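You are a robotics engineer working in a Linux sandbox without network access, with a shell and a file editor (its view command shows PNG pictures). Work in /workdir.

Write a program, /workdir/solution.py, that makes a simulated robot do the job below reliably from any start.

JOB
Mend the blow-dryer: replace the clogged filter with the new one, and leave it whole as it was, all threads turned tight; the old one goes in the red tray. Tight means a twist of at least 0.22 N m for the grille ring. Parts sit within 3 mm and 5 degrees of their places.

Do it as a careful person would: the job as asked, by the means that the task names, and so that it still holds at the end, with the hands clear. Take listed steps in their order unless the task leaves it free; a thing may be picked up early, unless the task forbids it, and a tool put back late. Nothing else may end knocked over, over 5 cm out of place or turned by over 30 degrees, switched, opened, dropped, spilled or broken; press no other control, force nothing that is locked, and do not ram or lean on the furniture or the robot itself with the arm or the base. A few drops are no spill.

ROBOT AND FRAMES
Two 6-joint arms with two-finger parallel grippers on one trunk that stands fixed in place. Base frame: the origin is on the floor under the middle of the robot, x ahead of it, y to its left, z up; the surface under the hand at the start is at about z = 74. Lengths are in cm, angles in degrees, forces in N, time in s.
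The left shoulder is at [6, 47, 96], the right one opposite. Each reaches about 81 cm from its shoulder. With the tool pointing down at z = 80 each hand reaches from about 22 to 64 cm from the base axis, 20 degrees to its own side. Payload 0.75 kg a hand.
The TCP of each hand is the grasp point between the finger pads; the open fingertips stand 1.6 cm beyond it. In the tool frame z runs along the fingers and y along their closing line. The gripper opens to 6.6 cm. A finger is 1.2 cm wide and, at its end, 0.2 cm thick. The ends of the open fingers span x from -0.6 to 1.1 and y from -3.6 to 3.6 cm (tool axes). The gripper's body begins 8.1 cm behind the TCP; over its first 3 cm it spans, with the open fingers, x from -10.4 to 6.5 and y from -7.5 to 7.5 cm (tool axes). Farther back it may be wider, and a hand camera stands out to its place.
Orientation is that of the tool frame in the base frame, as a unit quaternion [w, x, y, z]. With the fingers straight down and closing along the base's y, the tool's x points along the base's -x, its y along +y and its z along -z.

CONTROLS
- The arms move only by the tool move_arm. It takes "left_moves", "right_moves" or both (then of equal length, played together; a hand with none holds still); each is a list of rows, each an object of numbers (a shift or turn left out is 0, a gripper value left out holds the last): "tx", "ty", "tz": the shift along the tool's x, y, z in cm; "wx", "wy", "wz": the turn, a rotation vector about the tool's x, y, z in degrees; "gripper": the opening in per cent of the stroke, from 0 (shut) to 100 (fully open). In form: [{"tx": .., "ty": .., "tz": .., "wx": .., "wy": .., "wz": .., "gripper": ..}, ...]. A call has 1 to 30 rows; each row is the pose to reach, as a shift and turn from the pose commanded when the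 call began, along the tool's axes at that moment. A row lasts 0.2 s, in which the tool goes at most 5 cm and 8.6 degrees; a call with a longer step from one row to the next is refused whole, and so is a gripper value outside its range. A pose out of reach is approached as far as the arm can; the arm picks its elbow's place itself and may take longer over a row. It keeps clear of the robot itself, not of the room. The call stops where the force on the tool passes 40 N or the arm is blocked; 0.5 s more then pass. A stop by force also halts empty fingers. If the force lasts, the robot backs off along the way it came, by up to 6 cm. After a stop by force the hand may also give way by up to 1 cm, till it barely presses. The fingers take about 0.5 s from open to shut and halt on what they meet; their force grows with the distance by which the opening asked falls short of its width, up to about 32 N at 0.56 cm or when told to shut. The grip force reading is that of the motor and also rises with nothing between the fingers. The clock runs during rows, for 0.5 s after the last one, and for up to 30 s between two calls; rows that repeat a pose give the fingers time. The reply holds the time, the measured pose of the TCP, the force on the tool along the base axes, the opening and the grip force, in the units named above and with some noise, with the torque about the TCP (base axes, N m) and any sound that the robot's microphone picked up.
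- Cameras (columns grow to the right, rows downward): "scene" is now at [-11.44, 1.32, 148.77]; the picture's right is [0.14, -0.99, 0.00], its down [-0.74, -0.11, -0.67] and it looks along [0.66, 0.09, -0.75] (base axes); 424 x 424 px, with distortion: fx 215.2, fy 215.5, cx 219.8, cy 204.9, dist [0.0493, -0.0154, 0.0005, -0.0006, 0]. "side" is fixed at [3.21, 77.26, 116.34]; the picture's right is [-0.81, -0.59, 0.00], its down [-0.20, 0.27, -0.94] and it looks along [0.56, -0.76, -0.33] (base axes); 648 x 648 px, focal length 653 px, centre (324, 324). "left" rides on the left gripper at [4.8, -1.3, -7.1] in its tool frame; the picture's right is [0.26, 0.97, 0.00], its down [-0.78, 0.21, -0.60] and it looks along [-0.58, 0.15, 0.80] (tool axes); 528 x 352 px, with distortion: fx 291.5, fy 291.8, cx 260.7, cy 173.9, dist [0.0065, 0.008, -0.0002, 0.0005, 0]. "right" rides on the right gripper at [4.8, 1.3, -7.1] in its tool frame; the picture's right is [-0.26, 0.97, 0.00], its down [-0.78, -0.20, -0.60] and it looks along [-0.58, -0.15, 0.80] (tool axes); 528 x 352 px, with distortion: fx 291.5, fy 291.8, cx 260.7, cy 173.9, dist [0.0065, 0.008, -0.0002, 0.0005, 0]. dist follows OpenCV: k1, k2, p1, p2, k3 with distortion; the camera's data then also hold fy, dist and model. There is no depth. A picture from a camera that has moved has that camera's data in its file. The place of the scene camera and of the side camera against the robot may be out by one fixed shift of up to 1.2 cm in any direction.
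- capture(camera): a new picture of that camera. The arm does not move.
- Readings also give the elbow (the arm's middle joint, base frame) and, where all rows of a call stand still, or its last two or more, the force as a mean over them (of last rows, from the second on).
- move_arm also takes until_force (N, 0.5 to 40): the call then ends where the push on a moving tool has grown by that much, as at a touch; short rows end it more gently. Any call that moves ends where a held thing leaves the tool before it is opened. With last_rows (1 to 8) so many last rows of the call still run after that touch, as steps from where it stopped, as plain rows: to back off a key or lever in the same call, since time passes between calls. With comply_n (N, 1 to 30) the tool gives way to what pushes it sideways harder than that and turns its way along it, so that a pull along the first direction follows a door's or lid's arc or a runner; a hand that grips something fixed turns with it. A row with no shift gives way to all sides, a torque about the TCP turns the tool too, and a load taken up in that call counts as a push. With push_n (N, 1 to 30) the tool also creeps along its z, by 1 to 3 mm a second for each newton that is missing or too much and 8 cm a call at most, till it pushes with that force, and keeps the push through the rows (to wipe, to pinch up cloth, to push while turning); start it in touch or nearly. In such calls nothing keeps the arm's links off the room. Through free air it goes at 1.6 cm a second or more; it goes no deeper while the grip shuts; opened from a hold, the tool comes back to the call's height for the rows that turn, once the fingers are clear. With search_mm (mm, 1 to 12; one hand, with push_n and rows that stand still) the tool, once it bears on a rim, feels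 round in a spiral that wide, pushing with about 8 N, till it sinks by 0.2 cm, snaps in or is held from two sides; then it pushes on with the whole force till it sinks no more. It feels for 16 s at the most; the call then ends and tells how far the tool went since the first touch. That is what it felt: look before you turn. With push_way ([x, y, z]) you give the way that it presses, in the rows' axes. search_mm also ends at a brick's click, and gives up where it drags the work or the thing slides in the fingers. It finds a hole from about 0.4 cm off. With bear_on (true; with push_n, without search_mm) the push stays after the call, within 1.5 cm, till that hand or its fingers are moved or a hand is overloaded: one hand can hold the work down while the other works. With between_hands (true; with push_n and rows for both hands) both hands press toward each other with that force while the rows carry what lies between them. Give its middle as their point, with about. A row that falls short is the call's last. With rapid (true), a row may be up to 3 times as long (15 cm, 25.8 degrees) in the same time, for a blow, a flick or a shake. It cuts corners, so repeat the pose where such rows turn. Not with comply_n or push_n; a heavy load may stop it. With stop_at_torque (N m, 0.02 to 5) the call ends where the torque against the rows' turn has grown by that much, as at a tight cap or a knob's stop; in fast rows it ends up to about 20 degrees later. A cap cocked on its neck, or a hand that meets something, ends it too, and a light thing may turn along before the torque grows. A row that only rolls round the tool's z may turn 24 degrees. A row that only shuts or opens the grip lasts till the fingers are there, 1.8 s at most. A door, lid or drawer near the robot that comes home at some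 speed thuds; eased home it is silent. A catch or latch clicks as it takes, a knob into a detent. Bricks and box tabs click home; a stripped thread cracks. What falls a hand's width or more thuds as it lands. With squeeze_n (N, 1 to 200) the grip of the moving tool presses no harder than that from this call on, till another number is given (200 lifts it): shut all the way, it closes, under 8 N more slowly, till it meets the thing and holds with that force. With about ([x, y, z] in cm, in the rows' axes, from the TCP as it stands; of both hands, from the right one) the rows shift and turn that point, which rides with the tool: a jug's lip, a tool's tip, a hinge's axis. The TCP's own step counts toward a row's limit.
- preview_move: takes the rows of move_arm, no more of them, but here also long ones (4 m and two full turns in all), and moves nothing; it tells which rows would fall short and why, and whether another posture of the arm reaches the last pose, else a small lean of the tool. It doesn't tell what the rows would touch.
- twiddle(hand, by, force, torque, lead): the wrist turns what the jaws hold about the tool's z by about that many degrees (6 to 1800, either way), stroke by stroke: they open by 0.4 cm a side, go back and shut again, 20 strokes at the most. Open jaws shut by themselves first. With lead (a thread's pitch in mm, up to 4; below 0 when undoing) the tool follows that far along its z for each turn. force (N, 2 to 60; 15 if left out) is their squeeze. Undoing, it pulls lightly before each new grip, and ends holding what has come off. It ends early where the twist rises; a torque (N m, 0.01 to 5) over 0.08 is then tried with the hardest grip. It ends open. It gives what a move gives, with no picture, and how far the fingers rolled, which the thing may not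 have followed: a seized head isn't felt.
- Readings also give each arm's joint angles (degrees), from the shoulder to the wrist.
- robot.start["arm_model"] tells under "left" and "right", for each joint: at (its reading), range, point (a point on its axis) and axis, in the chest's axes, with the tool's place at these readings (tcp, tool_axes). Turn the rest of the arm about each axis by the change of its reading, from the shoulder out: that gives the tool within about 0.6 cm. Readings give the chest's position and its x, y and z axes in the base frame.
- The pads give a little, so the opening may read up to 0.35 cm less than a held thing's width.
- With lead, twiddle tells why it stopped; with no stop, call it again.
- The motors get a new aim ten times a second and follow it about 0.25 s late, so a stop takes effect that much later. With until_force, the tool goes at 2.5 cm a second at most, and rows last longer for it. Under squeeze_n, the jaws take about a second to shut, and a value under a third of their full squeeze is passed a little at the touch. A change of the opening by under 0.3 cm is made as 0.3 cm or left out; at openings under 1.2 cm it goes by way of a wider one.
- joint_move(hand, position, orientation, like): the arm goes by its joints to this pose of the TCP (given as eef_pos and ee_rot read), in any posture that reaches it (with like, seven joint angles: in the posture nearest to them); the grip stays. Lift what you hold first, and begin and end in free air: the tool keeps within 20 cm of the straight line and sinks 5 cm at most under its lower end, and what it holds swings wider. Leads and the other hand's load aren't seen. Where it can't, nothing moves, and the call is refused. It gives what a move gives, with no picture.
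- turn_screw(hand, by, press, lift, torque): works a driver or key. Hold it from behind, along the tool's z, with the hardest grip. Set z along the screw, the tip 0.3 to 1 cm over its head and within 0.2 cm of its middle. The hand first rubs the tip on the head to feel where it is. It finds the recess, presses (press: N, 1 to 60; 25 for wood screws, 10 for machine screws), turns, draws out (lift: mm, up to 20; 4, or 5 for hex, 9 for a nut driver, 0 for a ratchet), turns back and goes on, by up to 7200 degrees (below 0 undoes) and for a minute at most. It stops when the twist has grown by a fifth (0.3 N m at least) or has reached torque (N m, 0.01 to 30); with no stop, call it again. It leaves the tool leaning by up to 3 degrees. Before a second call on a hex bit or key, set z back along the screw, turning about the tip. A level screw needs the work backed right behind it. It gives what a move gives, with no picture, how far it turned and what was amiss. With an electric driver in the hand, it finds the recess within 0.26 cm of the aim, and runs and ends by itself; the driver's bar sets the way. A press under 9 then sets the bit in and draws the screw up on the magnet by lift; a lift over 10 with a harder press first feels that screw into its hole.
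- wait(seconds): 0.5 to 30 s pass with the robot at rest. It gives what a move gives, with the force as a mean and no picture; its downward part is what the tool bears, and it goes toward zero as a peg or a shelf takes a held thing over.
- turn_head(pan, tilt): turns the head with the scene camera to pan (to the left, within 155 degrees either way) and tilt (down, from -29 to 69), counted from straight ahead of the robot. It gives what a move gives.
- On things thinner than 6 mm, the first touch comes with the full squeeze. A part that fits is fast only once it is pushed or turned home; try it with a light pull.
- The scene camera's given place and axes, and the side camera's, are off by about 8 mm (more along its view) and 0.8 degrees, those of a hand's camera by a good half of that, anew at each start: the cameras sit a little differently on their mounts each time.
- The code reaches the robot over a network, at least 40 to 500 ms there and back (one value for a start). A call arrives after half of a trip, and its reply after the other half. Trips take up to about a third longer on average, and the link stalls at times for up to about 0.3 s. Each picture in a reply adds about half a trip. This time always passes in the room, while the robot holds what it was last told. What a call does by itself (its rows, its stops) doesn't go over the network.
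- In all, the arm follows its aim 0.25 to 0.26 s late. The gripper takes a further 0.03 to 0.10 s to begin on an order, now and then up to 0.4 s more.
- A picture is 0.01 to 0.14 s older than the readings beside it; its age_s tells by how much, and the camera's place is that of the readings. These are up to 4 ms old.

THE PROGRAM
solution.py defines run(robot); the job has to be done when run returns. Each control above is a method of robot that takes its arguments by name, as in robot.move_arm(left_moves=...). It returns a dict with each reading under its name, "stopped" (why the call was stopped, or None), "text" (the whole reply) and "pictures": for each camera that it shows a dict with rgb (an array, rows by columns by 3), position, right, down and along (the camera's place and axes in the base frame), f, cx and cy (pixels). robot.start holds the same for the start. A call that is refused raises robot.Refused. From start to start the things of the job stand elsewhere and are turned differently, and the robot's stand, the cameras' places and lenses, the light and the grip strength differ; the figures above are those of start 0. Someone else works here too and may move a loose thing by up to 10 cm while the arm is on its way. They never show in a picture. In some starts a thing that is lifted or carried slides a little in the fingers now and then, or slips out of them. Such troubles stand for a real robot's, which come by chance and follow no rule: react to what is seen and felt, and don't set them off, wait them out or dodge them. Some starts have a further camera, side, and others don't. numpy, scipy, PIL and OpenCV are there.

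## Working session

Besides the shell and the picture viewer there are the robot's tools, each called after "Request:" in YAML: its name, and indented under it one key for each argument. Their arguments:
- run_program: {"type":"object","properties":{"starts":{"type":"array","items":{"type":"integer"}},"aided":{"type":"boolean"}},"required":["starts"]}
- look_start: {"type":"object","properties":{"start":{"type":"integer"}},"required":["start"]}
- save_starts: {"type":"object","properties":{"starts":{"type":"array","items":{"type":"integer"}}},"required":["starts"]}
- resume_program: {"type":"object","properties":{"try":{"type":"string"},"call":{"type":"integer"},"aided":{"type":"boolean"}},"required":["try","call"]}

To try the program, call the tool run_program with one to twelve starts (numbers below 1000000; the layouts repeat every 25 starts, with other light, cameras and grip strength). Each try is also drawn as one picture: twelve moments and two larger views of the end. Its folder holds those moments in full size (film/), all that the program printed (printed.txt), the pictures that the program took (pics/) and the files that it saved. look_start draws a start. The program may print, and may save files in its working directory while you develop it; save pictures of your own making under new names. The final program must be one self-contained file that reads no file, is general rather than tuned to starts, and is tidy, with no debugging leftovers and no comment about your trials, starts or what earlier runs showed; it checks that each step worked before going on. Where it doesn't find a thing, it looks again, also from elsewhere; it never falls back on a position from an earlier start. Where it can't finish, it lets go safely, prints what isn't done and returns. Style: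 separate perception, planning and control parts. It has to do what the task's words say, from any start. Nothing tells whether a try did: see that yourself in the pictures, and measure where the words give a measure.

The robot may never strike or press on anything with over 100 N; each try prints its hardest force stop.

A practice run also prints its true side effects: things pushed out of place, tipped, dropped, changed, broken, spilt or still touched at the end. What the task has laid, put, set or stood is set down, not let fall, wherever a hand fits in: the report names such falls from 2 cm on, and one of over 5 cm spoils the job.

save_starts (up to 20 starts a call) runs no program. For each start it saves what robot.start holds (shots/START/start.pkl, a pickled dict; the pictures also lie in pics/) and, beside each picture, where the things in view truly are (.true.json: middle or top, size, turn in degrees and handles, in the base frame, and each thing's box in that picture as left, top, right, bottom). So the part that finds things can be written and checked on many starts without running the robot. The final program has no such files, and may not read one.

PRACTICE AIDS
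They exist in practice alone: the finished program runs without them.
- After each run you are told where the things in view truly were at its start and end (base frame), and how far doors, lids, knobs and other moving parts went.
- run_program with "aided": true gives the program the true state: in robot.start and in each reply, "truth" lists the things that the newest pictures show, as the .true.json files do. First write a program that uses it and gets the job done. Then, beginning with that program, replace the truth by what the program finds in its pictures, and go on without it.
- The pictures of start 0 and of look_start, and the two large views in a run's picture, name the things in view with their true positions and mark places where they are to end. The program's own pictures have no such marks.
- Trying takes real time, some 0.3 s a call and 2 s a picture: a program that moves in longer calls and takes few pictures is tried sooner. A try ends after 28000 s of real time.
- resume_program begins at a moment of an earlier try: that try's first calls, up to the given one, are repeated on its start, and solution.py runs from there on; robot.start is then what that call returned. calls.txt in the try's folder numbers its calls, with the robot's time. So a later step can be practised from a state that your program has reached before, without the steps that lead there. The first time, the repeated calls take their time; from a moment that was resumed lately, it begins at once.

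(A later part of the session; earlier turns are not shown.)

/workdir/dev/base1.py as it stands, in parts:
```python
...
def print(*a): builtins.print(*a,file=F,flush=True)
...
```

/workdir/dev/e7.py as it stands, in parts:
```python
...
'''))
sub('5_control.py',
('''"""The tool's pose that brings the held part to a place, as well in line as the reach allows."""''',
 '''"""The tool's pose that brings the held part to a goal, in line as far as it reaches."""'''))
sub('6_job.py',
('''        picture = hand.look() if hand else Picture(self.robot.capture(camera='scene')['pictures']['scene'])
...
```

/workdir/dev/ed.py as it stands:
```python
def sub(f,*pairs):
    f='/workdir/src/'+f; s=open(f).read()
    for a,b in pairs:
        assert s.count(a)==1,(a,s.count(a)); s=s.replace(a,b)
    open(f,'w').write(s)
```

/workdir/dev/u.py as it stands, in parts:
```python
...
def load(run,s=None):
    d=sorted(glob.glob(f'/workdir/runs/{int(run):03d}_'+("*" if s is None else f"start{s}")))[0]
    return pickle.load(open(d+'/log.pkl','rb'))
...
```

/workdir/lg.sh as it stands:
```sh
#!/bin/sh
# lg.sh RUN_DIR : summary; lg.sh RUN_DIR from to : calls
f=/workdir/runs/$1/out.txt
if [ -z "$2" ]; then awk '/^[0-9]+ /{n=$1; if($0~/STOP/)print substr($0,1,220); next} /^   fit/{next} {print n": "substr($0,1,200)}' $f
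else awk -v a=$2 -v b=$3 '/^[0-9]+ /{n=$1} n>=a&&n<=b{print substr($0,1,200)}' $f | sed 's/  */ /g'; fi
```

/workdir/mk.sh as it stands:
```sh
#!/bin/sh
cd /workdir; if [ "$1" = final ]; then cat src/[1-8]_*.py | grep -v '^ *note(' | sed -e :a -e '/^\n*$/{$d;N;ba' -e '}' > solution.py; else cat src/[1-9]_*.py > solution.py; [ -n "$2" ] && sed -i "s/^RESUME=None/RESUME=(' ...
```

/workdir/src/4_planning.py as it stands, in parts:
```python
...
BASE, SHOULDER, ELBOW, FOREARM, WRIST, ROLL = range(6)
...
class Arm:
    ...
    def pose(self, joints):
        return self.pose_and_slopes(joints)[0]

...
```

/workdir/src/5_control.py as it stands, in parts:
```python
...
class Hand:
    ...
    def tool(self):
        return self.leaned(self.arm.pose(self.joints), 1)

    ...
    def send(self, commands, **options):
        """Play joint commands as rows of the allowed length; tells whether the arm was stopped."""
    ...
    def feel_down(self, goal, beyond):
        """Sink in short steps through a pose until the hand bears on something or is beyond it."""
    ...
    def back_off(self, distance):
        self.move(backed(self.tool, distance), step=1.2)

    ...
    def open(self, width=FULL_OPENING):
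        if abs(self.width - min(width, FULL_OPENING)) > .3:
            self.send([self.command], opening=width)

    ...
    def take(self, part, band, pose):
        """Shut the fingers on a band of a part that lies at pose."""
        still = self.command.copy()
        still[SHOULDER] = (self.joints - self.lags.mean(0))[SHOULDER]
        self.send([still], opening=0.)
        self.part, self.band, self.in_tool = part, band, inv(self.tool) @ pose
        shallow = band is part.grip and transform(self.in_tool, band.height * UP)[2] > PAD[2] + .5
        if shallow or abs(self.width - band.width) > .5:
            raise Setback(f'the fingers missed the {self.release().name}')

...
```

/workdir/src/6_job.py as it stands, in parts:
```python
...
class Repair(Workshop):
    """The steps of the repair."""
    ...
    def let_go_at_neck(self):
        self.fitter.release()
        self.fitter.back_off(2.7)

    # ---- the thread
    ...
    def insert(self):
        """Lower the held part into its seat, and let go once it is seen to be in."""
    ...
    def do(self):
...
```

```bash
cd /workdir && ./lg.sh 025_start406 9 45 | grep -v "^ fit" | cut -c1-170; echo; ./lg.sh 025_start406 222 245 | grep -v "^ fit" | cut -c1-170
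```

```text
9 13 find_dryer>go 1 [49.9 15.72 94.26] q6 34.5 w 6.6 Fz -1.1 Tz 0.01 
STEP unscrew the ring
11 16 find>go 7 [52.77 15.47 93.28] q6 33.0 w 6.6 Fz -1.7 Tz 0.05 bl[53.1, 15.0, 89.1]y-90t0 gr[53.1, 15.0, 88.4]y-90t0 cl[53.1, 15.0, 88.4]y-90t0 
13 18 unscrew_ring>grip_ring 10 [52.53 15.77 91.23] q6 -165.9 w 6.6 Fz 1.3 Tz 0.0 bl[53.1, 15.0, 89.1]y-90t0 gr[53.1, 15.0, 88.4]y-90t0 cl[53.1, 15.0, 88.4]y-90t0 
15 20 grip_ring>settle 1 [52.78 15.54 91.24] q6 -166.2 w 6.6 Fz -0.3 Tz 0.01 bl[53.1, 15.0, 89.1]y-90t0 gr[53.1, 15.0, 88.4]y-90t0 cl[53.1, 15.0, 88.4]y-90t0 
16 20 settle>trim 1 [52.89 15.61 91.24] q6 -166.3 w 6.6 Fz 0.5 Tz 0.02 bl[53.1, 15.0, 89.1]y-90t0 gr[53.1, 15.0, 88.4]y-90t0 cl[53.1, 15.0, 88.4]y-90t0 
17 21 grip_ring>settle 2 [52.8 15.82 89.76] q6 -166.2 w 6.6 Fz 0.8 Tz -0.01 bl[53.1, 15.0, 89.1]y-90t0 gr[53.1, 15.0, 88.4]y-90t0 cl[53.1, 15.0, 88.4]y-90t0 
18 22 settle>trim 1 [52.87 15.77 89.71] q6 -166.2 w 6.6 Fz -0.4 Tz -0.01 bl[53.1, 15.0, 89.1]y-90t0 gr[53.1, 15.0, 88.4]y-90t0 cl[53.1, 15.0, 88.4]y-90t0 
19 23 grip_ring>take 1 [52.8 15.57 89.74] q6 -166.1 w 5.94 Fz 3.6 Tz 0.03 bl[53.1, 15.0, 89.2]y-90t0 gr[53.1, 15.0, 88.5]y-90t0 cl[53.1, 15.0, 88.5]y-90t0 
20 30 turn_ring>turn 30 [53.49 15.67 89.9 ] q6 54.1 w 5.85 Fz 6.9 Tz -0.1 bl[53.3, 15.1, 89.4]y-90t1 gr[53.3, 15.1, 88.8]y123t1 cl[53.3, 15.1, 88.7]y-90t1 
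21 33 turn_ring>turn 15 [52.97 15.82 89.97] q6 164.6 w 5.85 Fz 8.2 Tz -0.06 bl[53.2, 15.2, 89.4]y-90t1 gr[53.2, 15.2, 88.9]y-126t1 cl[53.2, 15.2, 88.7]y-90t1 
off home [ 0.13 0.08 -0.57]
22 35 let_go_at_neck>release 3 [52.92 15.77 89.9 ] q6 164.7 w 6.6 Fz 0.4 Tz -0.01 bl[53.2, 15.1, 89.4]y-90t1 gr[53.2, 15.1, 88.9]y-126t1 cl[53.2, 15.1, 88.7]y-90t1 
23 36 let_go_at_neck>back_off 4 [52.74 15.97 91.92] q6 165.3 w 6.6 Fz -2.1 Tz 0.0 bl[53.2, 15.1, 89.4]y-90t1 gr[53.2, 15.1, 88.9]y-126t1 cl[53.2, 15.1, 88.7]y-90t1 
24 43 unscrew_ring>grip_ring 30 [52.85 16.28 91.32] q6 -71.8 w 6.6 Fz 0.8 Tz 0.02 bl[53.1, 15.0, 89.4]y-90t0 gr[53.1, 15.0, 88.9]y-148t0 cl[53.1, 15.0, 88.7]y-90t0 
25 46 unscrew_ring>grip_ring 12 [52.71 15.69 92.16] q6 -165.9 w 6.6 Fz 1.4 Tz 0.02 bl[52.3, 15.0, 89.4]y-88t4 gr[52.3, 15.0, 88.8]y124t4 cl[52.3, 15.0, 88.7]y-88t4 
27 47 grip_ring>settle 1 [52.21 15.67 91.24] q6 -166.0 w 6.6 Fz 1.4 Tz 0.01 bl[52.3, 14.8, 89.4]y-88t4 gr[52.3, 14.8, 88.8]y122t4 cl[52.3, 14.8, 88.7]y-88t4 
28 48 settle>trim 1 [52.06 15.7 91.5 ] q6 -166.0 w 6.6 Fz 0.7 Tz -0.04 bl[52.3, 14.7, 89.4]y-88t4 gr[52.3, 14.7, 88.8]y122t4 cl[52.3, 14.7, 88.7]y-88t4 
29 48 settle>trim 1 [52.09 15.64 91.72] q6 -166.0 w 6.6 Fz -1.6 Tz 0.01 bl[52.3, 14.7, 89.4]y-88t4 gr[52.3, 14.7, 88.8]y122t4 cl[52.3, 14.7, 88.7]y-88t4 
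30 49 grip_ring>settle 2 [52.24 15.51 91.15] q6 -166.1 w 6.57 Fz 7.5 Tz -0.1 bl[52.3, 14.7, 89.4]y-88t4 gr[52.3, 14.7, 88.8]y124t4 cl[52.3, 14.7, 88.7]y-88t4 
31 51 grip_ring>take 1 [52.37 15.67 91.2 ] q6 -166.1 w 4.71 Fz 0.8 Tz 0.0 bl[52.3, 14.8, 89.4]y-87t4 gr[52.3, 14.7, 88.8]y125t5 cl[52.2, 14.7, 88.7]y-87t5 
32 52 take>release 3 [52.44 15.73 91.16] q6 -166.1 w 6.09 Fz 5.9 Tz 0.01 bl[52.3, 14.7, 89.4]y-88t5 gr[52.3, 14.7, 88.8]y125t5 cl[52.2, 14.7, 88.7]y-87t5 
SETBACK the fingers missed the ring
33 54 attempt>back_off 5 [52.22 15.84 94.7 ] q6 -165.7 w 6.12 Fz 1.0 Tz -0.05 bl[52.3, 14.7, 89.4]y-88t5 
34 55 find>open 1 [52.19 15.81 94.7 ] q6 -165.5 w 6.6 Fz 0.6 Tz 0.0 bl[52.3, 14.7, 89.4]y-88t5 
36 56 unscrew_ring>grip_ring 1 [51.97 15.71 92.17] q6 -166.6 w 6.6 Fz 0.5 Tz 0.02 bl[52.3, 14.7, 89.4]y-88t5 gr[52.3, 14.7, 88.8]y125t5 cl[52.2, 14.7, 88.7]y-87t5 
38 57 grip_ring>settle 1 [51.92 15.44 91.08] q6 -164.9 w 6.6 Fz -1.8 Tz 0.01 bl[52.3, 14.7, 89.4]y-88t5 gr[52.3, 14.7, 88.8]y125t5 cl[52.2, 14.7, 88.7]y-87t5 
39 58 settle>trim 1 [51.92 15.29 91.5 ] q6 -164.7 w 6.6 Fz -2.6 Tz -0.01 bl[52.3, 14.7, 89.4]y-88t5 gr[52.3, 14.7, 88.8]y125t5 cl[52.2, 14.7, 88.7]y-87t5 
40 59 grip_ring>settle 1 [51.91 15.24 90.22] q6 -165.1 w 6.6 Fz 0.6 Tz 0.04 bl[52.3, 14.7, 89.4]y-88t5 gr[52.3, 14.7, 88.8]y125t5 cl[52.2, 14.7, 88.7]y-87t5 
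41 60 settle>trim 1 [51.93 15.26 90.23] q6 -165.2 w 6.6 Fz -0.3 Tz -0.01 bl[52.3, 14.7, 89.4]y-88t5 gr[52.3, 14.7, 88.8]y125t5 cl[52.2, 14.7, 88.7]y-87t5 
42 60 settle>trim 1 [51.99 15.23 90.35] q6 -165.2 w 6.6 Fz -0.9 Tz 0.03 bl[52.3, 14.7, 89.4]y-88t5 gr[52.3, 14.7, 88.8]y125t5 cl[52.2, 14.7, 88.7]y-87t5 
43 62 grip_ring>take 1 [52.05 15.21 90.36] q6 -165.2 w 5.88 Fz 0.7 Tz -0.01 bl[52.3, 14.7, 89.4]y-88t5 gr[52.3, 14.7, 88.8]y125t5 cl[52.2, 14.7, 88.7]y-87t5 
44 68 turn_ring>turn 30 [52.52 15.36 90.42] q6 54.1 w 5.88 Fz 1.0 Tz -0.06 bl[52.6, 14.9, 89.4]y-88t3 gr[52.6, 14.8, 88.9]y-16t3 cl[52.5, 14.8, 88.7]y-88t3 
45 72 turn_ring>turn 15 [52.25 15.44 90.45] q6 164.3 w 5.88 Fz 2.6 Tz -0.03 bl[52.4, 14.9, 89.4]y-88t3 gr[52.5, 14.9, 89.0]y95t3 cl[52.4, 14.9, 88.7]y-88t3 
off home [-0.52 -0.19 -0.26]

222 293 grip_ring>settle 2 [53. 15.5 90.21] q6 164.3 w 6.6 Fz 1.2 Tz 0.0 ne[53.2, 14.8, 88.7]y102t2 bl[53.2, 14.7, 89.4]y-90t2 gr[53.2, 14.7, 88.9]y-13t2 
223 294 grip_ring>take 1 [52.92 15.45 90.14] q6 164.1 w 5.85 Fz -11.9 Tz 0.05 ne[53.2, 14.8, 88.7]y102t2 bl[53.2, 14.7, 89.4]y-90t2 gr[53.2, 14.7, 88.9]y-13t2 
224 295 feel_down>trim 1 [52.95 15.43 90.13] q6 164.1 w 5.85 Fz 1.5 Tz 0.01 ne[53.2, 14.8, 88.7]y102t2 bl[53.2, 14.7, 89.4]y-90t2 gr[53.2, 14.7, 88.9]y-13t2 
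225 295 feel_down>trim 1 [52.96 15.42 90.12] q6 164.1 w 5.85 Fz 6.7 Tz 0.02 ne[53.2, 14.8, 88.7]y102t2 bl[53.2, 14.7, 89.4]y-90t2 gr[53.2, 14.7, 88.9]y-13t2 
226 302 turn_ring>turn 30 [53.63 14.91 89.94] q6 -13.2 w 5.85 Fz 4.6 Tz 0.09 ne[53.4, 14.8, 88.7]y101t2 bl[53.4, 14.7, 89.4]y-91t2 gr[53.4, 14.7, 88.8]y169t2 
227 307 turn_ring>turn 23 [53.12 15.17 89.82] q6 -149.6 w 5.82 Fz 5.0 Tz 0.12 ne[53.5, 14.8, 88.7]y101t3 bl[53.5, 14.7, 89.4]y-91t3 gr[53.5, 14.7, 88.7]y32t3 
turns 0.25956479419160594 twist 0.12
off home [ 0.29 -0.24 -0.56]
228 308 let_go_at_neck>release 3 [53.14 15.12 89.82] q6 -149.7 w 6.6 Fz -0.6 Tz 0.0 ne[53.5, 14.8, 88.7]y101t3 bl[53.5, 14.7, 89.4]y-91t3 gr[53.5, 14.7, 88.8]y31t3 
229 310 let_go_at_neck>back_off 4 [53.36 15.04 92.23] q6 -149.7 w 6.6 Fz -3.0 Tz 0.05 ne[53.5, 14.8, 88.7]y101t3 bl[53.5, 14.7, 89.4]y-91t3 gr[53.5, 14.7, 88.8]y31t3 
230 316 tighten_stroke>grip_ring 30 [53.45 14.97 92.6 ] q6 86.4 w 6.6 Fz 1.8 Tz 0.0 ne[53.5, 14.8, 88.7]y101t3 bl[53.5, 14.7, 89.4]y-91t3 gr[53.5, 14.7, 88.8]y31t3 
231 319 tighten_stroke>grip_ring 10 [53.34 15.44 93.03] q6 164.5 w 6.6 Fz 1.7 Tz -0.02 ne[53.5, 14.8, 88.7]y101t3 bl[53.5, 14.7, 89.4]y-91t3 gr[53.5, 14.7, 88.8]y31t3 
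233 320 grip_ring>settle 2 [53.55 15.52 91.46] q6 163.8 w 6.6 Fz 1.9 Tz 0.0 ne[53.5, 14.8, 88.7]y101t3 bl[53.5, 14.7, 89.4]y-91t3 gr[53.5, 14.7, 88.8]y31t3 
234 321 grip_ring>settle 1 [53.44 15.61 89.85] q6 163.6 w 6.6 Fz -1.2 Tz 0.02 ne[53.5, 14.8, 88.7]y101t3 bl[53.5, 14.7, 89.4]y-91t3 gr[53.5, 14.7, 88.8]y31t3 
235 322 settle>trim 1 [53.54 15.56 90.63] q6 163.6 w 6.6 Fz 0.7 Tz 0.01 ne[53.5, 14.8, 88.7]y101t3 bl[53.5, 14.7, 89.4]y-91t3 gr[53.5, 14.7, 88.8]y31t3 
236 323 grip_ring>take 1 [53.38 15.42 91.07] q6 163.8 w 5.88 Fz -6.5 Tz 0.03 ne[53.6, 14.9, 89.0]y101t3 bl[53.6, 14.8, 89.7]y-91t3 gr[53.5, 14.8, 89.0]y31t3 
237 324 take>release 3 [53.39 15.4 90.74] q6 163.7 w 6.6 Fz 0.9 Tz -0.07 ne[53.6, 14.8, 88.7]y101t3 bl[53.6, 14.7, 89.4]y-91t3 gr[53.5, 14.7, 88.8]y31t3 
SETBACK the fingers missed the ring
238 326 attempt>back_off 5 [53.43 15.47 94.96] q6 163.7 w 6.6 Fz 1.5 Tz 0.0 bl[53.6, 14.7, 89.4]y-91t3 
239 326 tighten_stroke>grip_ring 1 [53.5 15.45 92.9 ] q6 164.1 w 6.6 Fz -2.4 Tz 0.0 ne[53.6, 14.8, 88.7]y101t3 bl[53.6, 14.7, 89.4]y-91t3 gr[53.5, 14.7, 88.8]y31t3 
241 328 grip_ring>settle 1 [53.45 15.36 91.21] q6 164.1 w 6.6 Fz -0.9 Tz 0.04 ne[53.6, 14.8, 88.7]y101t3 bl[53.6, 14.7, 89.4]y-91t3 gr[53.5, 14.7, 88.8]y31t3 
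242 329 settle>trim 1 [53.5 15.33 92.3 ] q6 164.1 w 6.6 Fz 0.3 Tz 0.02 ne[53.6, 14.8, 88.7]y101t3 bl[53.6, 14.7, 89.4]y-91t3 gr[53.5, 14.7, 88.8]y31t3 
243 330 settle>trim 1 [53.54 15.3 92.22] q6 164.1 w 6.6 Fz 1.5 Tz 0.01 ne[53.6, 14.8, 88.7]y101t3 bl[53.6, 14.7, 89.4]y-91t3 gr[53.5, 14.7, 88.8]y31t3 
244 330 settle>trim 1 [53.63 15.33 91.49] q6 164.1 w 6.6 Fz -0.9 Tz 0.0 ne[53.6, 14.8, 88.7]y101t3 bl[53.6, 14.7, 89.4]y-91t3 gr[53.5, 14.7, 88.8]y31t3 
245 331 grip_ring>settle 2 [53.4 15.32 90.06] q6 163.9 w 6.6 Fz -0.6 Tz 0.02 ne[53.6, 14.8, 88.7]y101t3 bl[53.6, 14.7, 89.4]y-91t3 gr[53.5, 14.7, 88.8]y31t3 
```

```bash
cd /workdir && ./lg.sh 025_start309 252 275 | grep -v "^ fit" | cut -c1-170; cat dev/w.py | head -40
```

```text
252 360 settle>trim 1 [53.08 14.89 90.25] q6 164.2 w 6.59 Fz 1.2 Tz -0.01 ne[53.3, 15.0, 88.7]y-106t1 bl[53.3, 14.9, 89.4]y-105t1 gr[53.2, 14.9, 88.9]y95t1 
253 362 grip_ring>take 1 [53.07 14.9 90.31] q6 164.2 w 5.88 Fz -0.1 Tz 0.0 ne[53.3, 15.0, 88.7]y-106t1 bl[53.3, 14.9, 89.4]y-105t1 gr[53.2, 14.9, 89.0]y95t1 
254 363 feel_down>trim 1 [53.13 14.84 90.26] q6 164.2 w 5.88 Fz 11.1 Tz 0.01 ne[53.3, 14.9, 88.7]y-106t1 bl[53.3, 14.8, 89.4]y-105t1 gr[53.3, 14.9, 88.9]y95t1 
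255 370 turn_ring>turn 30 [53.65 14.24 90.18] q6 -13.0 w 5.88 Fz 1.6 Tz 0.05 ne[53.5, 14.8, 88.7]y-107t2 bl[53.5, 14.7, 89.4]y-105t2 gr[53.5, 14.7, 88.8]y-83t2 
256 375 turn_ring>turn 23 [53.1 14.44 90.13] q6 -149.6 w 5.88 Fz 0.4 Tz 0.05 ne[53.4, 14.7, 88.7]y-107t2 bl[53.4, 14.6, 89.4]y-106t2 gr[53.4, 14.7, 88.8]y140t2 
turns 0.25770046553617365 twist 0.05
off home [ 0.25 -0.34 -0.46]
257 376 let_go_at_neck>release 3 [53.07 14.46 90.16] q6 -149.6 w 6.59 Fz -1.8 Tz -0.02 ne[53.4, 14.7, 88.7]y-107t2 bl[53.4, 14.6, 89.4]y-105t2 gr[53.4, 14.7, 88.8]y140t2 
258 378 let_go_at_neck>back_off 4 [53.17 14.47 92.15] q6 -149.7 w 6.59 Fz -0.8 Tz -0.01 ne[53.4, 14.7, 88.7]y-107t2 bl[53.4, 14.6, 89.4]y-105t2 gr[53.4, 14.7, 88.8]y140t2
259 385 tighten_stroke>grip_ring 30 [53.22 14.49 91.55] q6 86.4 w 6.59 Fz 1.0 Tz -0.03 ne[53.4, 14.7, 88.7]y-107t2 bl[53.4, 14.6, 89.4]y-105t2 gr[53.4, 14.7, 88.8]y140t2 
260 388 tighten_stroke>grip_ring 10 [53.29 14.88 91.94] q6 164.3 w 6.59 Fz -1.3 Tz -0.02 ne[53.4, 14.7, 88.7]y-107t2 bl[53.4, 14.6, 89.4]y-105t2 gr[53.4, 14.7, 88.8]y140t
262 389 grip_ring>settle 1 [53.24 14.73 89.95] q6 164.7 w 6.59 Fz -1.9 Tz -0.04 ne[53.4, 14.7, 88.7]y-107t2 bl[53.4, 14.6, 89.4]y-105t2 gr[53.4, 14.7, 88.8]y140t2 
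263 390 settle>trim 1 [53.41 14.56 91.88] q6 164.7 w 6.59 Fz 1.9 Tz -0.05 ne[53.4, 14.7, 88.7]y-107t2 bl[53.4, 14.6, 89.4]y-105t2 gr[53.4, 14.7, 88.8]y140t2 
264 391 grip_ring>settle 2 [53.27 14.62 90.52] q6 164.7 w 6.59 Fz -0.7 Tz -0.04 ne[53.4, 14.7, 88.7]y-107t2 bl[53.4, 14.6, 89.4]y-105t2 gr[53.4, 14.7, 88.8]y140t2 
265 392 settle>trim 1 [53.35 14.57 90.22] q6 164.7 w 6.59 Fz 1.2 Tz -0.01 ne[53.4, 14.7, 88.7]y-107t2 bl[53.4, 14.6, 89.4]y-105t2 gr[53.4, 14.7, 88.8]y140t2 
266 394 grip_ring>take 1 [53.48 14.48 91.14] q6 164.7 w 5.88 Fz -5.8 Tz 0.01 ne[53.6, 14.7, 89.6]y-107t3 bl[53.6, 14.7, 90.3]y-105t3 gr[53.5, 14.7, 89.7]y140t3 
267 395 take>release 3 [53.55 14.47 91.58] q6 164.7 w 6.59 Fz -1.6 Tz 0.0 ne[53.6, 15.4, 88.7]y-106t3 bl[53.5, 15.5, 89.4]y-103t3 gr[53.5, 15.4, 88.7]y140t3 
SETBACK the fingers missed the ring
268 397 attempt>back_off 5 [53.59 14.41 95.07] q6 164.7 w 6.59 Fz 1.6 Tz 0.01 bl[53.6, 15.5, 89.4]y-103t3 
269 398 tighten_stroke>grip_ring 2 [53.43 14.45 93.22] q6 164.7 w 6.59 Fz 0.3 Tz -0.01 ne[53.6, 15.4, 88.7]y-106t3 bl[53.6, 15.5, 89.4]y-103t3 gr[53.5, 15.4, 88.7]y140t3 
271 400 grip_ring>settle 2 [53.24 15.48 91.36] q6 163.1 w 6.59 Fz -2.3 Tz 0.0 ne[53.6, 15.4, 88.7]y-106t3 bl[53.6, 15.5, 89.4]y-103t3 gr[53.5, 15.4, 88.7]y140t3 
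272 401 settle>trim 1 [53.36 15.46 91.01] q6 163.0 w 6.59 Fz 0.4 Tz -0.01 ne[53.6, 15.4, 88.7]y-106t3 bl[53.6, 15.5, 89.4]y-103t3 gr[53.5, 15.4, 88.7]y140t3 
273 402 settle>trim 1 [53.32 15.47 91.17] q6 163.0 w 6.59 Fz -1.4 Tz 0.0 ne[53.6, 15.4, 88.7]y-106t3 bl[53.6, 15.5, 89.4]y-103t3 gr[53.5, 15.4, 88.7]y140t3 
274 402 settle>trim 1 [53.37 15.51 91.71] q6 163.0 w 6.59 Fz -1.9 Tz 0.02 ne[53.6, 15.4, 88.7]y-106t3 bl[53.6, 15.5, 89.4]y-103t3 gr[53.5, 15.4, 88.7]y140t3 
275 404 grip_ring>settle 2 [53.34 15.51 90.21] q6 162.9 w 6.59 Fz 0.3 Tz -0.02 ne[53.6, 15.4, 88.7]y-106t3 bl[53.6, 15.5, 89.4]y-103t3 gr[53.5, 15.4, 88.7]y140t3 
import sys,glob,time; sys.path.insert(0,'/workdir/dev')
from u import *
note=lambda *a:None
exec(''.join(open(f).read() for f in sorted(glob.glob('/workdir/src/[1-8]_*.py'))))
np.set_printoptions(precision=2,suppress=True,linewidth=170)
def shot(i): return pickle.load(open(f'/workdir/shots/{i}/start.pkl','rb'))
def truth0(i):
    import json; t={}
    for f in glob.glob(f'/workdir/shots/{i}/**/*.true.json',recursive=True):
        d=json.load(open(f)); d=d if isinstance(d,list) else d.get('things',d)
        for x in d: t[x['name']]=x
    return t
def overlay(p,items,s=2,crop=None):
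    I=p.rgb.astype(np.uint8).copy(); I[...,2]=np.where(p.hidden>0,np.minimum(I[...,2].astype(int)+40,255),I[...,2])
    I=cv2.resize(I,None,fx=s,fy=s,interpolation=cv2.INTER_CUBIC)
    for (shape,pose),col in zip(items,[(255,0,0),(255,0,255),(255,255,0)]):
        for q in p.pixels(visible_edges(p,shape,pose,p.hidden)[0],pose): cv2.circle(I,tuple(np.floor((q+.5)*s).astype(int).tolist()),1,col,-1)
    if crop: I=I[crop[1]*s:crop[3]*s,crop[0]*s:crop[2]*s]
    return I
```

```bash
cd /workdir && cat > dev/rep.py <<'E'
import sys,pickle; sys.path.insert(0,'/workdir/dev')
from w import *
run_dir,a,b=sys.argv[1],int(sys.argv[2]),int(sys.argv[3])
L=pickle.load(open(f'/workdir/runs/{run_dir}/log.pkl','rb'))
class End(BaseException): pass
class P:
    class Refused(Exception): pass
    start=L[0][2]; n=0
    def __getattr__(s,name):
        def call(**k):
            if s.n>=a and name!='capture':
                h=R.fitter
                print(s.n,L[s.n][0].split('>')[-2][:10].ljust(10),h.tool[:3,3],'q',h.joints[:5],'q-c',(h.joints-h.command)[:5],'lags',h.lags[:,1],h.lags[:,2],h.lags[:,4],'F',h.press)
            s.n+=1
            if s.n>b: raise End
            assert L[s.n][0].startswith(name),(s.n,name,L[s.n][0])
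            return L[s.n][2]
        return call
R=Repair(P())
try: R.do()
except End: pass
E
(python dev/rep.py 025_start309 250 276 > tmp/a.txt 2>&1 &) ; python dev/rep.py 025_start406 8 45 | sed 's/  */ /g'; sleep 60; cat tmp/a.txt | sed 's/  */ /g'
```

```text
8 look [49.27 16. 97.23] q [35.58 39.88 46.32 0.09 95.27] q-c [-0.35 0.48 0.5 0.08 -0.1 ] lags [ 1.9 -0.45] [ 0.1 -0.55] [ 0.45 -0.2 ] F -2.6
10 look [49.91 15.67 94.25] q [34.34 43.28 45.94 3.12 93.57] q-c [-0.02 0.56 0.3 -0.1 0.52] lags [ 1.9 -0.24] [ 0.1 -0.55] [ 0.42 -0.2 ] F -1.1
12 look [52.81 15.47 93.29] q [32.65 52.8 29.9 3.74 99.65] q-c [ 0.07 0.87 -0.05 0.04 0.15] lags [ 1.9 -0.03] [ 0.1 -0.55] [ 0.42 -0.2 ] F -1.7
14 look [52.6 15.85 91.25] q [32.6 50.88 37.49 3.26 94.4 ] q-c [-0.01 2.7 0.4 0.05 -0.03] lags [ 2.11 -0.03] [ 0.1 -0.34] [ 0.3 -0.2] F 1.3
15 move [52.78 15.54 91.24] q [32.57 50.82 37.6 3.79 93.39] q-c [ 0.16 1.88 0.69 -0.21 -0.11] lags [ 2.11 -0.03] [ 0.1 -0.34] [ 0.3 -0.2] F -0.3
16 trim [52.89 15.61 91.24] q [32.43 50.84 37.58 3.85 93.26] q-c [ 0.02 1.9 0.67 0.23 -0.16] lags [ 2.11 -0.03] [ 0.1 -0.34] [ 0.3 -0.2] F 0.5
17 move [52.8 15.82 89.76] q [32.4 50.75 40.58 3.56 90.84] q-c [ 0. 1.68 0.37 -0.02 0.1 ] lags [ 2.11 -0.03] [ 0.1 -0.13] [ 0.23 -0.2 ] F 0.8
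18 trim [52.87 15.77 89.71] q [32.4 50.74 40.69 3.57 90.49] q-c [ 0. 1.68 0.48 -0.21 0.11] lags [ 2.11 -0.03] [ 0.1 -0.13] [ 0.23 -0.2 ] F -0.4
19 take [52.8 15.57 89.74] q [32.54 50.8 40.51 3.79 90.51] q-c [ 0.14 1.11 0.3 -0. 0.13] lags [ 2.11 -0.03] [ 0.1 -0.13] [ 0.23 -0.2 ] F 3.6
20 turn [53.49 15.67 89.9 ] q [32.43 50.69 40.36 2.79 89.22] q-c [0.03 1.12 0.15 0.06 0.33] lags [ 2.11 -0.03] [ 0.1 -0.13] [ 0.23 -0.2 ] F 6.9
21 turn [52.97 15.82 89.97] q [32.41 50.6 40.43 3.29 90.63] q-c [ 0.01 1.09 0.23 -0.01 0.19] lags [ 2.11 -0.03] [ 0.1 -0.13] [ 0.23 -0.2 ] F 8.2
22 release [52.92 15.77 89.9 ] q [32.44 50.52 40.72 3.4 90.4 ] q-c [ 0. 0.96 0.27 0.11 -0.21] lags [ 2.11 -0.03] [ 0.1 -0.13] [ 0.23 -0.2 ] F 0.4
23 move [52.74 15.97 91.92] q [32.39 50.9 36.15 3.33 95.51] q-c [-0.04 0.03 1.31 0.02 -0.53] lags [ 2.11 -0.03] [ 0.31 -0.13] [ 0.23 -0.31] F -2.1
24 move [52.85 16.28 91.32] q [32.13 51.79 35.63 3.11 96.03] q-c [-0.3 0.92 0.06 -0.2 0.15] lags [ 2.11 -0.03] [ 0.31 -0.13] [ 0.23 -0.31] F 0.8
26 look [52.77 15.75 92.15] q [32.45 52.21 33.24 3.67 97.46] q-c [ 0.01 0.66 0.26 -0.37 0.09] lags [ 2.11 -0.03] [ 0.3 -0.13] [ 0.23 -0.17] F 1.4
27 move [52.21 15.67 91.24] q [33.27 47.86 43.13 2.4 90.15] q-c [-0.18 3.41 -1.39 0.01 1.17] lags [ 2.32 -0.03] [ 0.3 -0.34] [ 0.44 -0.17] F 1.4
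28 trim [52.06 15.7 91.5 ] q [33.36 46.79 44.64 2.32 89.25] q-c [-0.09 2.83 0.12 -0.21 0.11] lags [ 2.32 -0.03] [ 0.3 -0.34] [ 0.44 -0.17] F 0.7
29 trim [52.09 15.64 91.72] q [33.37 46.79 44.21 2.38 89.52] q-c [-0.08 3.12 -0.31 -0.16 0.59] lags [ 2.32 -0.03] [ 0.3 -0.34] [ 0.44 -0.17] F -1.6
30 move [52.24 15.51 91.15] q [33.38 46.32 46.19 2.43 87.01] q-c [ 0.05 1.79 -0.7 -0.32 0.66] lags [ 2.32 -0.03] [ 0.3 -0.34] [ 0.44 -0.17] F 7.5
31 take [52.37 15.67 91.2 ] q [33.14 45.91 46.85 2.51 86.35] q-c [-0.18 0.74 -0.04 -0.24 0.01] lags [ 2.32 -0.03] [ 0.3 -0.34] [ 0.44 -0.17] F 0.8
Setback: the fingers missed the ring.
32 release [52.44 15.73 91.16] q [33.07 45.88 46.98 2.46 86.14] q-c [-0.1 1.11 0.12 -0.08 -0.07] lags [ 2.32 -0.03] [ 0.3 -0.34] [ 0.44 -0.17] F 5.9
33 move [52.22 15.84 94.7 ] q [33.05 45.83 40.32 2.58 93.42] q-c [-0.19 2.67 0.53 0.05 -0.17] lags [ 2.32 -0.03] [ 0.38 -0.34] [ 0.44 -0.17] F 1.0
35 look [52.22 15.86 94.7 ] q [33.06 45.69 40.58 2.5 93.23] q-c [-0.18 2.53 0.79 -0.03 -0.37] lags [ 2.32 -0.03] [ 0.38 -0.34] [ 0.44 -0.17] F 0.6
37 look [52.03 15.79 92.15] q [32.7 44.92 46.92 3.99 87.52] q-c [ 0.16 2.84 0.14 -0.52 -0.08] lags [ 2.52 -0.03] [ 0.38 -0.22] [ 0.31 -0.17] F 0.5
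38 move [51.92 15.44 91.08] q [34.29 46.25 46.41 0.55 87.41] q-c [-0.3 0.15 1.34 0.18 -0.79] lags [2.52 0.03] [ 0.59 -0.22] [ 0.31 -0.17] F -1.8
39 trim [51.92 15.29 91.5 ] q [34.46 46.24 45.63 0.46 87.99] q-c [-0.14 3.06 0.56 -0.15 0. ] lags [2.52 0.03] [ 0.59 -0.22] [ 0.31 -0.17] F -2.6
40 move [51.91 15.24 90.22] q [34.48 46.08 48.39 0.52 84.99] q-c [ 0.01 2.16 0.71 -0.14 -0.36] lags [2.52 0.03] [ 0.59 -0.01] [ 0.1 -0.17] F 0.6
41 trim [51.93 15.26 90.23] q [34.49 46.14 48.25 0.42 85.12] q-c [ 0.02 2.23 0.57 0.09 -0.03] lags [2.52 0.03] [ 0.59 -0.01] [ 0.1 -0.17] F -0.3
42 trim [51.99 15.23 90.35] q [34.46 46.15 47.99 0.48 85.21] q-c [-0.01 2.24 0.31 0.41 0.26] lags [2.52 0.03] [ 0.59 -0.01] [ 0.1 -0.17] F -0.9
43 take [52.05 15.21 90.36] q [34.49 46. 48.26 0.33 84.78] q-c [ 0.02 1.12 0.58 0.27 -0.17] lags [2.52 0.03] [ 0.59 -0.01] [ 0.1 -0.17] F 0.7
44 turn [52.52 15.36 90.42] q [34.48 46.02 48.13 -0.75 84.09] q-c [ 0.01 1.26 0.45 -0. 0.22] lags [2.52 0.03] [ 0.59 -0.01] [ 0.1 -0.17] F 1.0
45 turn [52.25 15.44 90.45] q [34.47 46.16 47.8 -0.47 85.15] q-c [ 0. 1.47 0.12 -0.16 0.14] lags [2.52 0.03] [ 0.59 -0.01] [ 0.1 -0.17] F 2.6
250 trim [53.23 14.75 91.99] q [33.46 54.5 29.08 2.58 97.83] q-c [-0.04 0.34 0.76 -0.02 -0.02] lags [2.58 0.14] [ 1.28 -0.16] [ 0.33 -0.51] F -1.5
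251 move [53.01 14.88 89.88] q [33.44 53.61 34.85 2.67 93.63] q-c [-0.05 2.76 0.55 0.26 -0.08] lags [2.64 0.14] [1.28 0.05] [ 0.18 -0.51] F -0.3
252 trim [53.08 14.89 90.25] q [33.43 52.82 35.65 2.56 92.94] q-c [-0.06 2.41 1.36 0.29 -0.65] lags [2.64 0.14] [1.28 0.05] [ 0.18 -0.51] F 1.2
253 take [53.07 14.9 90.31] q [33.47 52.61 35.92 2.43 92.78] q-c [-0.02 1.18 1.63 0.16 -0.82] lags [2.64 0.14] [1.28 0.05] [ 0.18 -0.51] F -0.1
254 trim [53.13 14.84 90.26] q [33.49 52.98 35.31 2.43 93.02] q-c [ 0. 0.16 1.01 0.16 -0.47] lags [2.64 0.14] [1.28 0.05] [ 0.18 -0.51] F 11.1
255 turn [53.65 14.24 90.18] q [33.51 53.5 34.48 2.92 91.53] q-c [ 0.02 0.57 0.19 0.21 -0.08] lags [2.64 0.14] [1.28 0.05] [ 0.18 -0.51] F 1.6
256 turn [53.1 14.44 90.13] q [33.5 53.51 34.58 3.38 92.98] q-c [ 0.01 0.5 0.29 0.38 -0.35] lags [2.64 0.14] [1.28 0.05] [ 0.18 -0.51] F 0.4
257 release [53.07 14.46 90.16] q [33.51 53.61 34.33 3.34 93.29] q-c [ 0.07 1.49 0.41 -0.1 0.15] lags [2.64 0.14] [1.28 0.05] [ 0.18 -0.51] F -1.8
258 move [53.17 14.47 92.15] q [33.44 53.22 31.27 3.38 95.92] q-c [ 0.02 -0.51 3.87 -0.1 -2.28] lags [2.64 0.14] [1.49 0.05] [ 0.18 -0.72] F -0.8
259 move [53.22 14.49 91.55] q [33.33 54.05 30.83 3.6 96.11] q-c [-0.08 0.82 1.6 0.11 -0.89] lags [2.64 0.14] [1.49 0.05] [ 0.18 -0.72] F 1.0
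261 look [53.33 14.98 91.96] q [33.32 54.35 29.41 2.28 97.72] q-c [-0.15 0.77 2.18 0.04 -1.16] lags [2.64 0.14] [1.57 0.05] [ 0.18 -0.79] F -1.3
262 move [53.24 14.73 89.95] q [33.99 55.04 31.92 1.07 95.13] q-c [-0.17 1.41 1.96 0.34 -0.91] lags [2.64 0.14] [1.57 0.05] [-0.03 -0.79] F -1.9
263 trim [53.41 14.56 91.88] q [34.08 53.19 31.76 0.96 95.07] q-c [-0.08 2.1 1.81 -0.01 -0.75] lags [2.64 0.14] [1.57 0.05] [-0.03 -0.79] F 1.9
264 move [53.27 14.62 90.52] q [34.08 55.52 29.9 1.05 96.56] q-c [-0.1 -0.29 1.76 0.15 -0.7 ] lags [ 2.64 -0.01] [1.64 0.05] [-0.03 -0.76] F -0.7
265 trim [53.35 14.57 90.22] q [34.12 55.74 30.04 0.92 96.11] q-c [-0.05 -0.33 1.9 0.07 -0.98] lags [ 2.64 -0.01] [1.64 0.05] [-0.03 -0.76] F 1.2
266 take [53.48 14.48 91.14] q [34.14 56.29 27.21 0.85 97.94] q-c [-0.03 1.86 -0.93 -0.01 0.86] lags [ 2.64 -0.01] [1.64 0.05] [-0.03 -0.76] F -5.8
Setback: the fingers missed the ring.
267 release [53.55 14.47 91.58] q [34.09 56.24 26.46 0.9 98.39] q-c [-0.02 1.26 0.1 0.04 0.05] lags [ 2.64 -0.01] [1.64 0.05] [-0.03 -0.76] F -1.6
268 move [53.59 14.41 95.07] q [34.11 49.73 32.33 0.94 94.37] q-c [-0.13 1.9 2.41 0.05 -1.31] lags [ 2.43 -0.01] [1.64 0.26] [-0.24 -0.76] F 1.6
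270 look [53.42 14.5 93.22] q [34.18 52.08 31.33 0.8 95.49] q-c [-0.08 -0.86 2.61 -0.07 -1.11] lags [ 2.43 -0.19] [1.75 0.26] [-0.24 -0.75] F 0.3
271 move [53.24 15.48 91.36] q [31.95 51.21 36.71 5.11 92.97] q-c [ 0.22 2.47 0.6 -0.37 -0.1 ] lags [ 2.44 -0.19] [1.75 0.38] [-0.19 -0.75] F -2.3
272 trim [53.36 15.46 91.01] q [31.83 51.26 37.29 5.31 92.09] q-c [ 0.11 2.53 1.18 -0.02 -0.6 ] lags [ 2.44 -0.19] [1.75 0.38] [-0.19 -0.75] F 0.4
273 trim [53.32 15.47 91.17] q [31.84 51.28 36.95 5.32 92.53] q-c [ 0.11 3.01 0.84 0.03 -0.16] lags [ 2.44 -0.19] [1.75 0.38] [-0.19 -0.75] F -1.4
274 trim [53.37 15.51 91.71] q [31.84 50.62 37.15 5.14 92.43] q-c [ 0.12 2.7 1.04 -0.08 -0.13] lags [ 2.44 -0.19] [1.75 0.38] [-0.19 -0.75] F -1.9
275 move [53.34 15.51 90.21] q [31.81 50.72 39.84 5.27 89.86] q-c [ 0.03 2.37 0.47 -0.03 -0.17] lags [ 2.44 -0.19] [1.75 0.41] [-0.18 -0.75] F 0.3
276 take [53.29 15.54 90.17] q [31.81 50.65 40.05 5.29 89.84] q-c [ 0.02 1.05 0.69 -0.01 -0.2 ] lags [ 2.44 -0.19] [1.75 0.41] [-0.18 -0.75] F 0.4
```

```bash
cd /workdir && python3 - <<'E'
import glob,re,numpy as np
rise=[];back=[]
for d in sorted(glob.glob('runs/02[2-5]_*')):
    last=None
    rel=None
    for l in open(d+'/out.txt'):
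        m=re.match(r'(\d+) \d+ (\S+) \d+ \[\s*(\S+)\s+(\S+)\s+(\S+?)\s*\].* w (\S+) Fz (\S+)',l)
        if not m: continue
        z=float(m[5])
        if m[2].endswith('>take'): rise.append((round(z-last,2),d[5:],m[1],m[2],m[7]))
        if m[2]=='let_go_at_neck>release': rel=z
        elif m[2].endswith('>grip_ring') and rel: back.append((round(z-rel,2),z,d[5:],m[1]))
        elif 'back_off' not in m[2]: rel=None
        last=z
r=np.array([x[0] for x in rise]); print(len(r),np.percentile(r,[0,1,5,50,95,99,100]))
for x in sorted(rise)[-14:]: print(x)
for x in sorted(rise)[:5]: print(x)
print(len(back),np.percentile([b[1] for b in back],[0,1,5,25,50,95,100]))
for x in sorted(back,key=lambda b:b[1])[:10]: print(x)
E
```

```text
543 [-0.53   -0.2358 -0.14   -0.01    0.14    0.3916  0.92  ]
(0.23, '022_start11', '205', 'grip_ring>take', '-3.1')
(0.23, '024_start324', '22', 'grip_ring>take', '5.2')
(0.24, '025_start411', '73', 'grasp>take', '1.3')
(0.26, '023_start208', '74', 'grasp>take', '0.2')
(0.26, '023_start212', '265', 'grasp>take', '0.2')
(0.28, '023_start209', '104', 'grasp>take', '-1.9')
(0.37, '024_start311', '70', 'grasp>take', '-1.5')
(0.38, '022_start136', '76', 'grasp>take', '-1.6')
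(0.4, '022_start11', '35', 'grip_ring>take', '0.5')
(0.44, '025_start406', '236', 'grip_ring>take', '-6.5')
(0.46, '025_start319', '73', 'grasp>take', '-0.5')
(0.57, '022_start177', '79', 'grasp>take', '-2.0')
(0.78, '024_start319', '70', 'grasp>take', '0.3')
(0.92, '025_start309', '266', 'grip_ring>take', '-5.8')
(-0.53, '023_start212', '95', 'grasp>take', '-0.6')
(-0.51, '024_start319', '103', 'grasp>take', '0.2')
(-0.45, '023_start217', '186', 'grip_ring>take', '0.2')
(-0.4, '022_start105', '18', 'grip_ring>take', '9.0')
(-0.33, '025_start319', '97', 'grasp>take', '8.2')
375 [90.74   91.3096 91.787  92.29   92.69   93.423  93.81  ]
(1.05, 90.74, '025_start444', '29')
(0.72, 90.76, '022_start136', '39')
(1.31, 91.0, '025_start444', '30')
(1.79, 91.28, '022_start166', '24')
(1.42, 91.32, '025_start406', '24')
(1.73, 91.33, '022_start105', '23')
(1.32, 91.39, '022_start119', '40')
(1.33, 91.42, '024_start309', '399')
(1.94, 91.49, '024_start119', '29')
(1.53, 91.55, '024_start319', '24')
```

```bash
cd /workdir/dev && python - <<'E'
from ed import sub
sub('5_control.py',("""        \"\"\"Shut the fingers on a band of a part that lies at pose.\"\"\"
        still = self.command.copy()
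        still[SHOULDER] = (self.joints - self.lags.mean(0))[SHOULDER]
        self.send([still], opening=0.)
""","""        \"\"\"Shut the fingers on a band of a part that lies at pose, without lifting it yet.\"\"\"
        before, still = self.tool, self.command.copy()
        still[SHOULDER] = (self.joints - self.lags.mean(0))[SHOULDER]
        self.send([still], opening=0.)
        self.feel_down(before, beyond=-.3)
"""))
sub('6_job.py',("""        self.fitter.back_off(2.7)
""","""        self.fitter.back_off(3.7)
"""))
E
cd /workdir; grep -n "def take" -A10 src/5_control.py; ./mk.sh
```

```text
207:    def take(self, part, band, pose):
208-        """Shut the fingers on a band of a part that lies at pose, without lifting it yet."""
209-        before, still = self.tool, self.command.copy()
210-        still[SHOULDER] = (self.joints - self.lags.mean(0))[SHOULDER]
211-        self.send([still], opening=0.)
212-        self.feel_down(before, beyond=-.3)
213-        self.part, self.band, self.in_tool = part, band, inv(self.tool) @ pose
214-        shallow = band is part.grip and transform(self.in_tool, band.height * UP)[2] > PAD[2] + .5
215-        if shallow or abs(self.width - band.width) > .5:
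216-            raise Setback(f'the fingers missed the {self.release().name}')
217-
1670 solution.py
```

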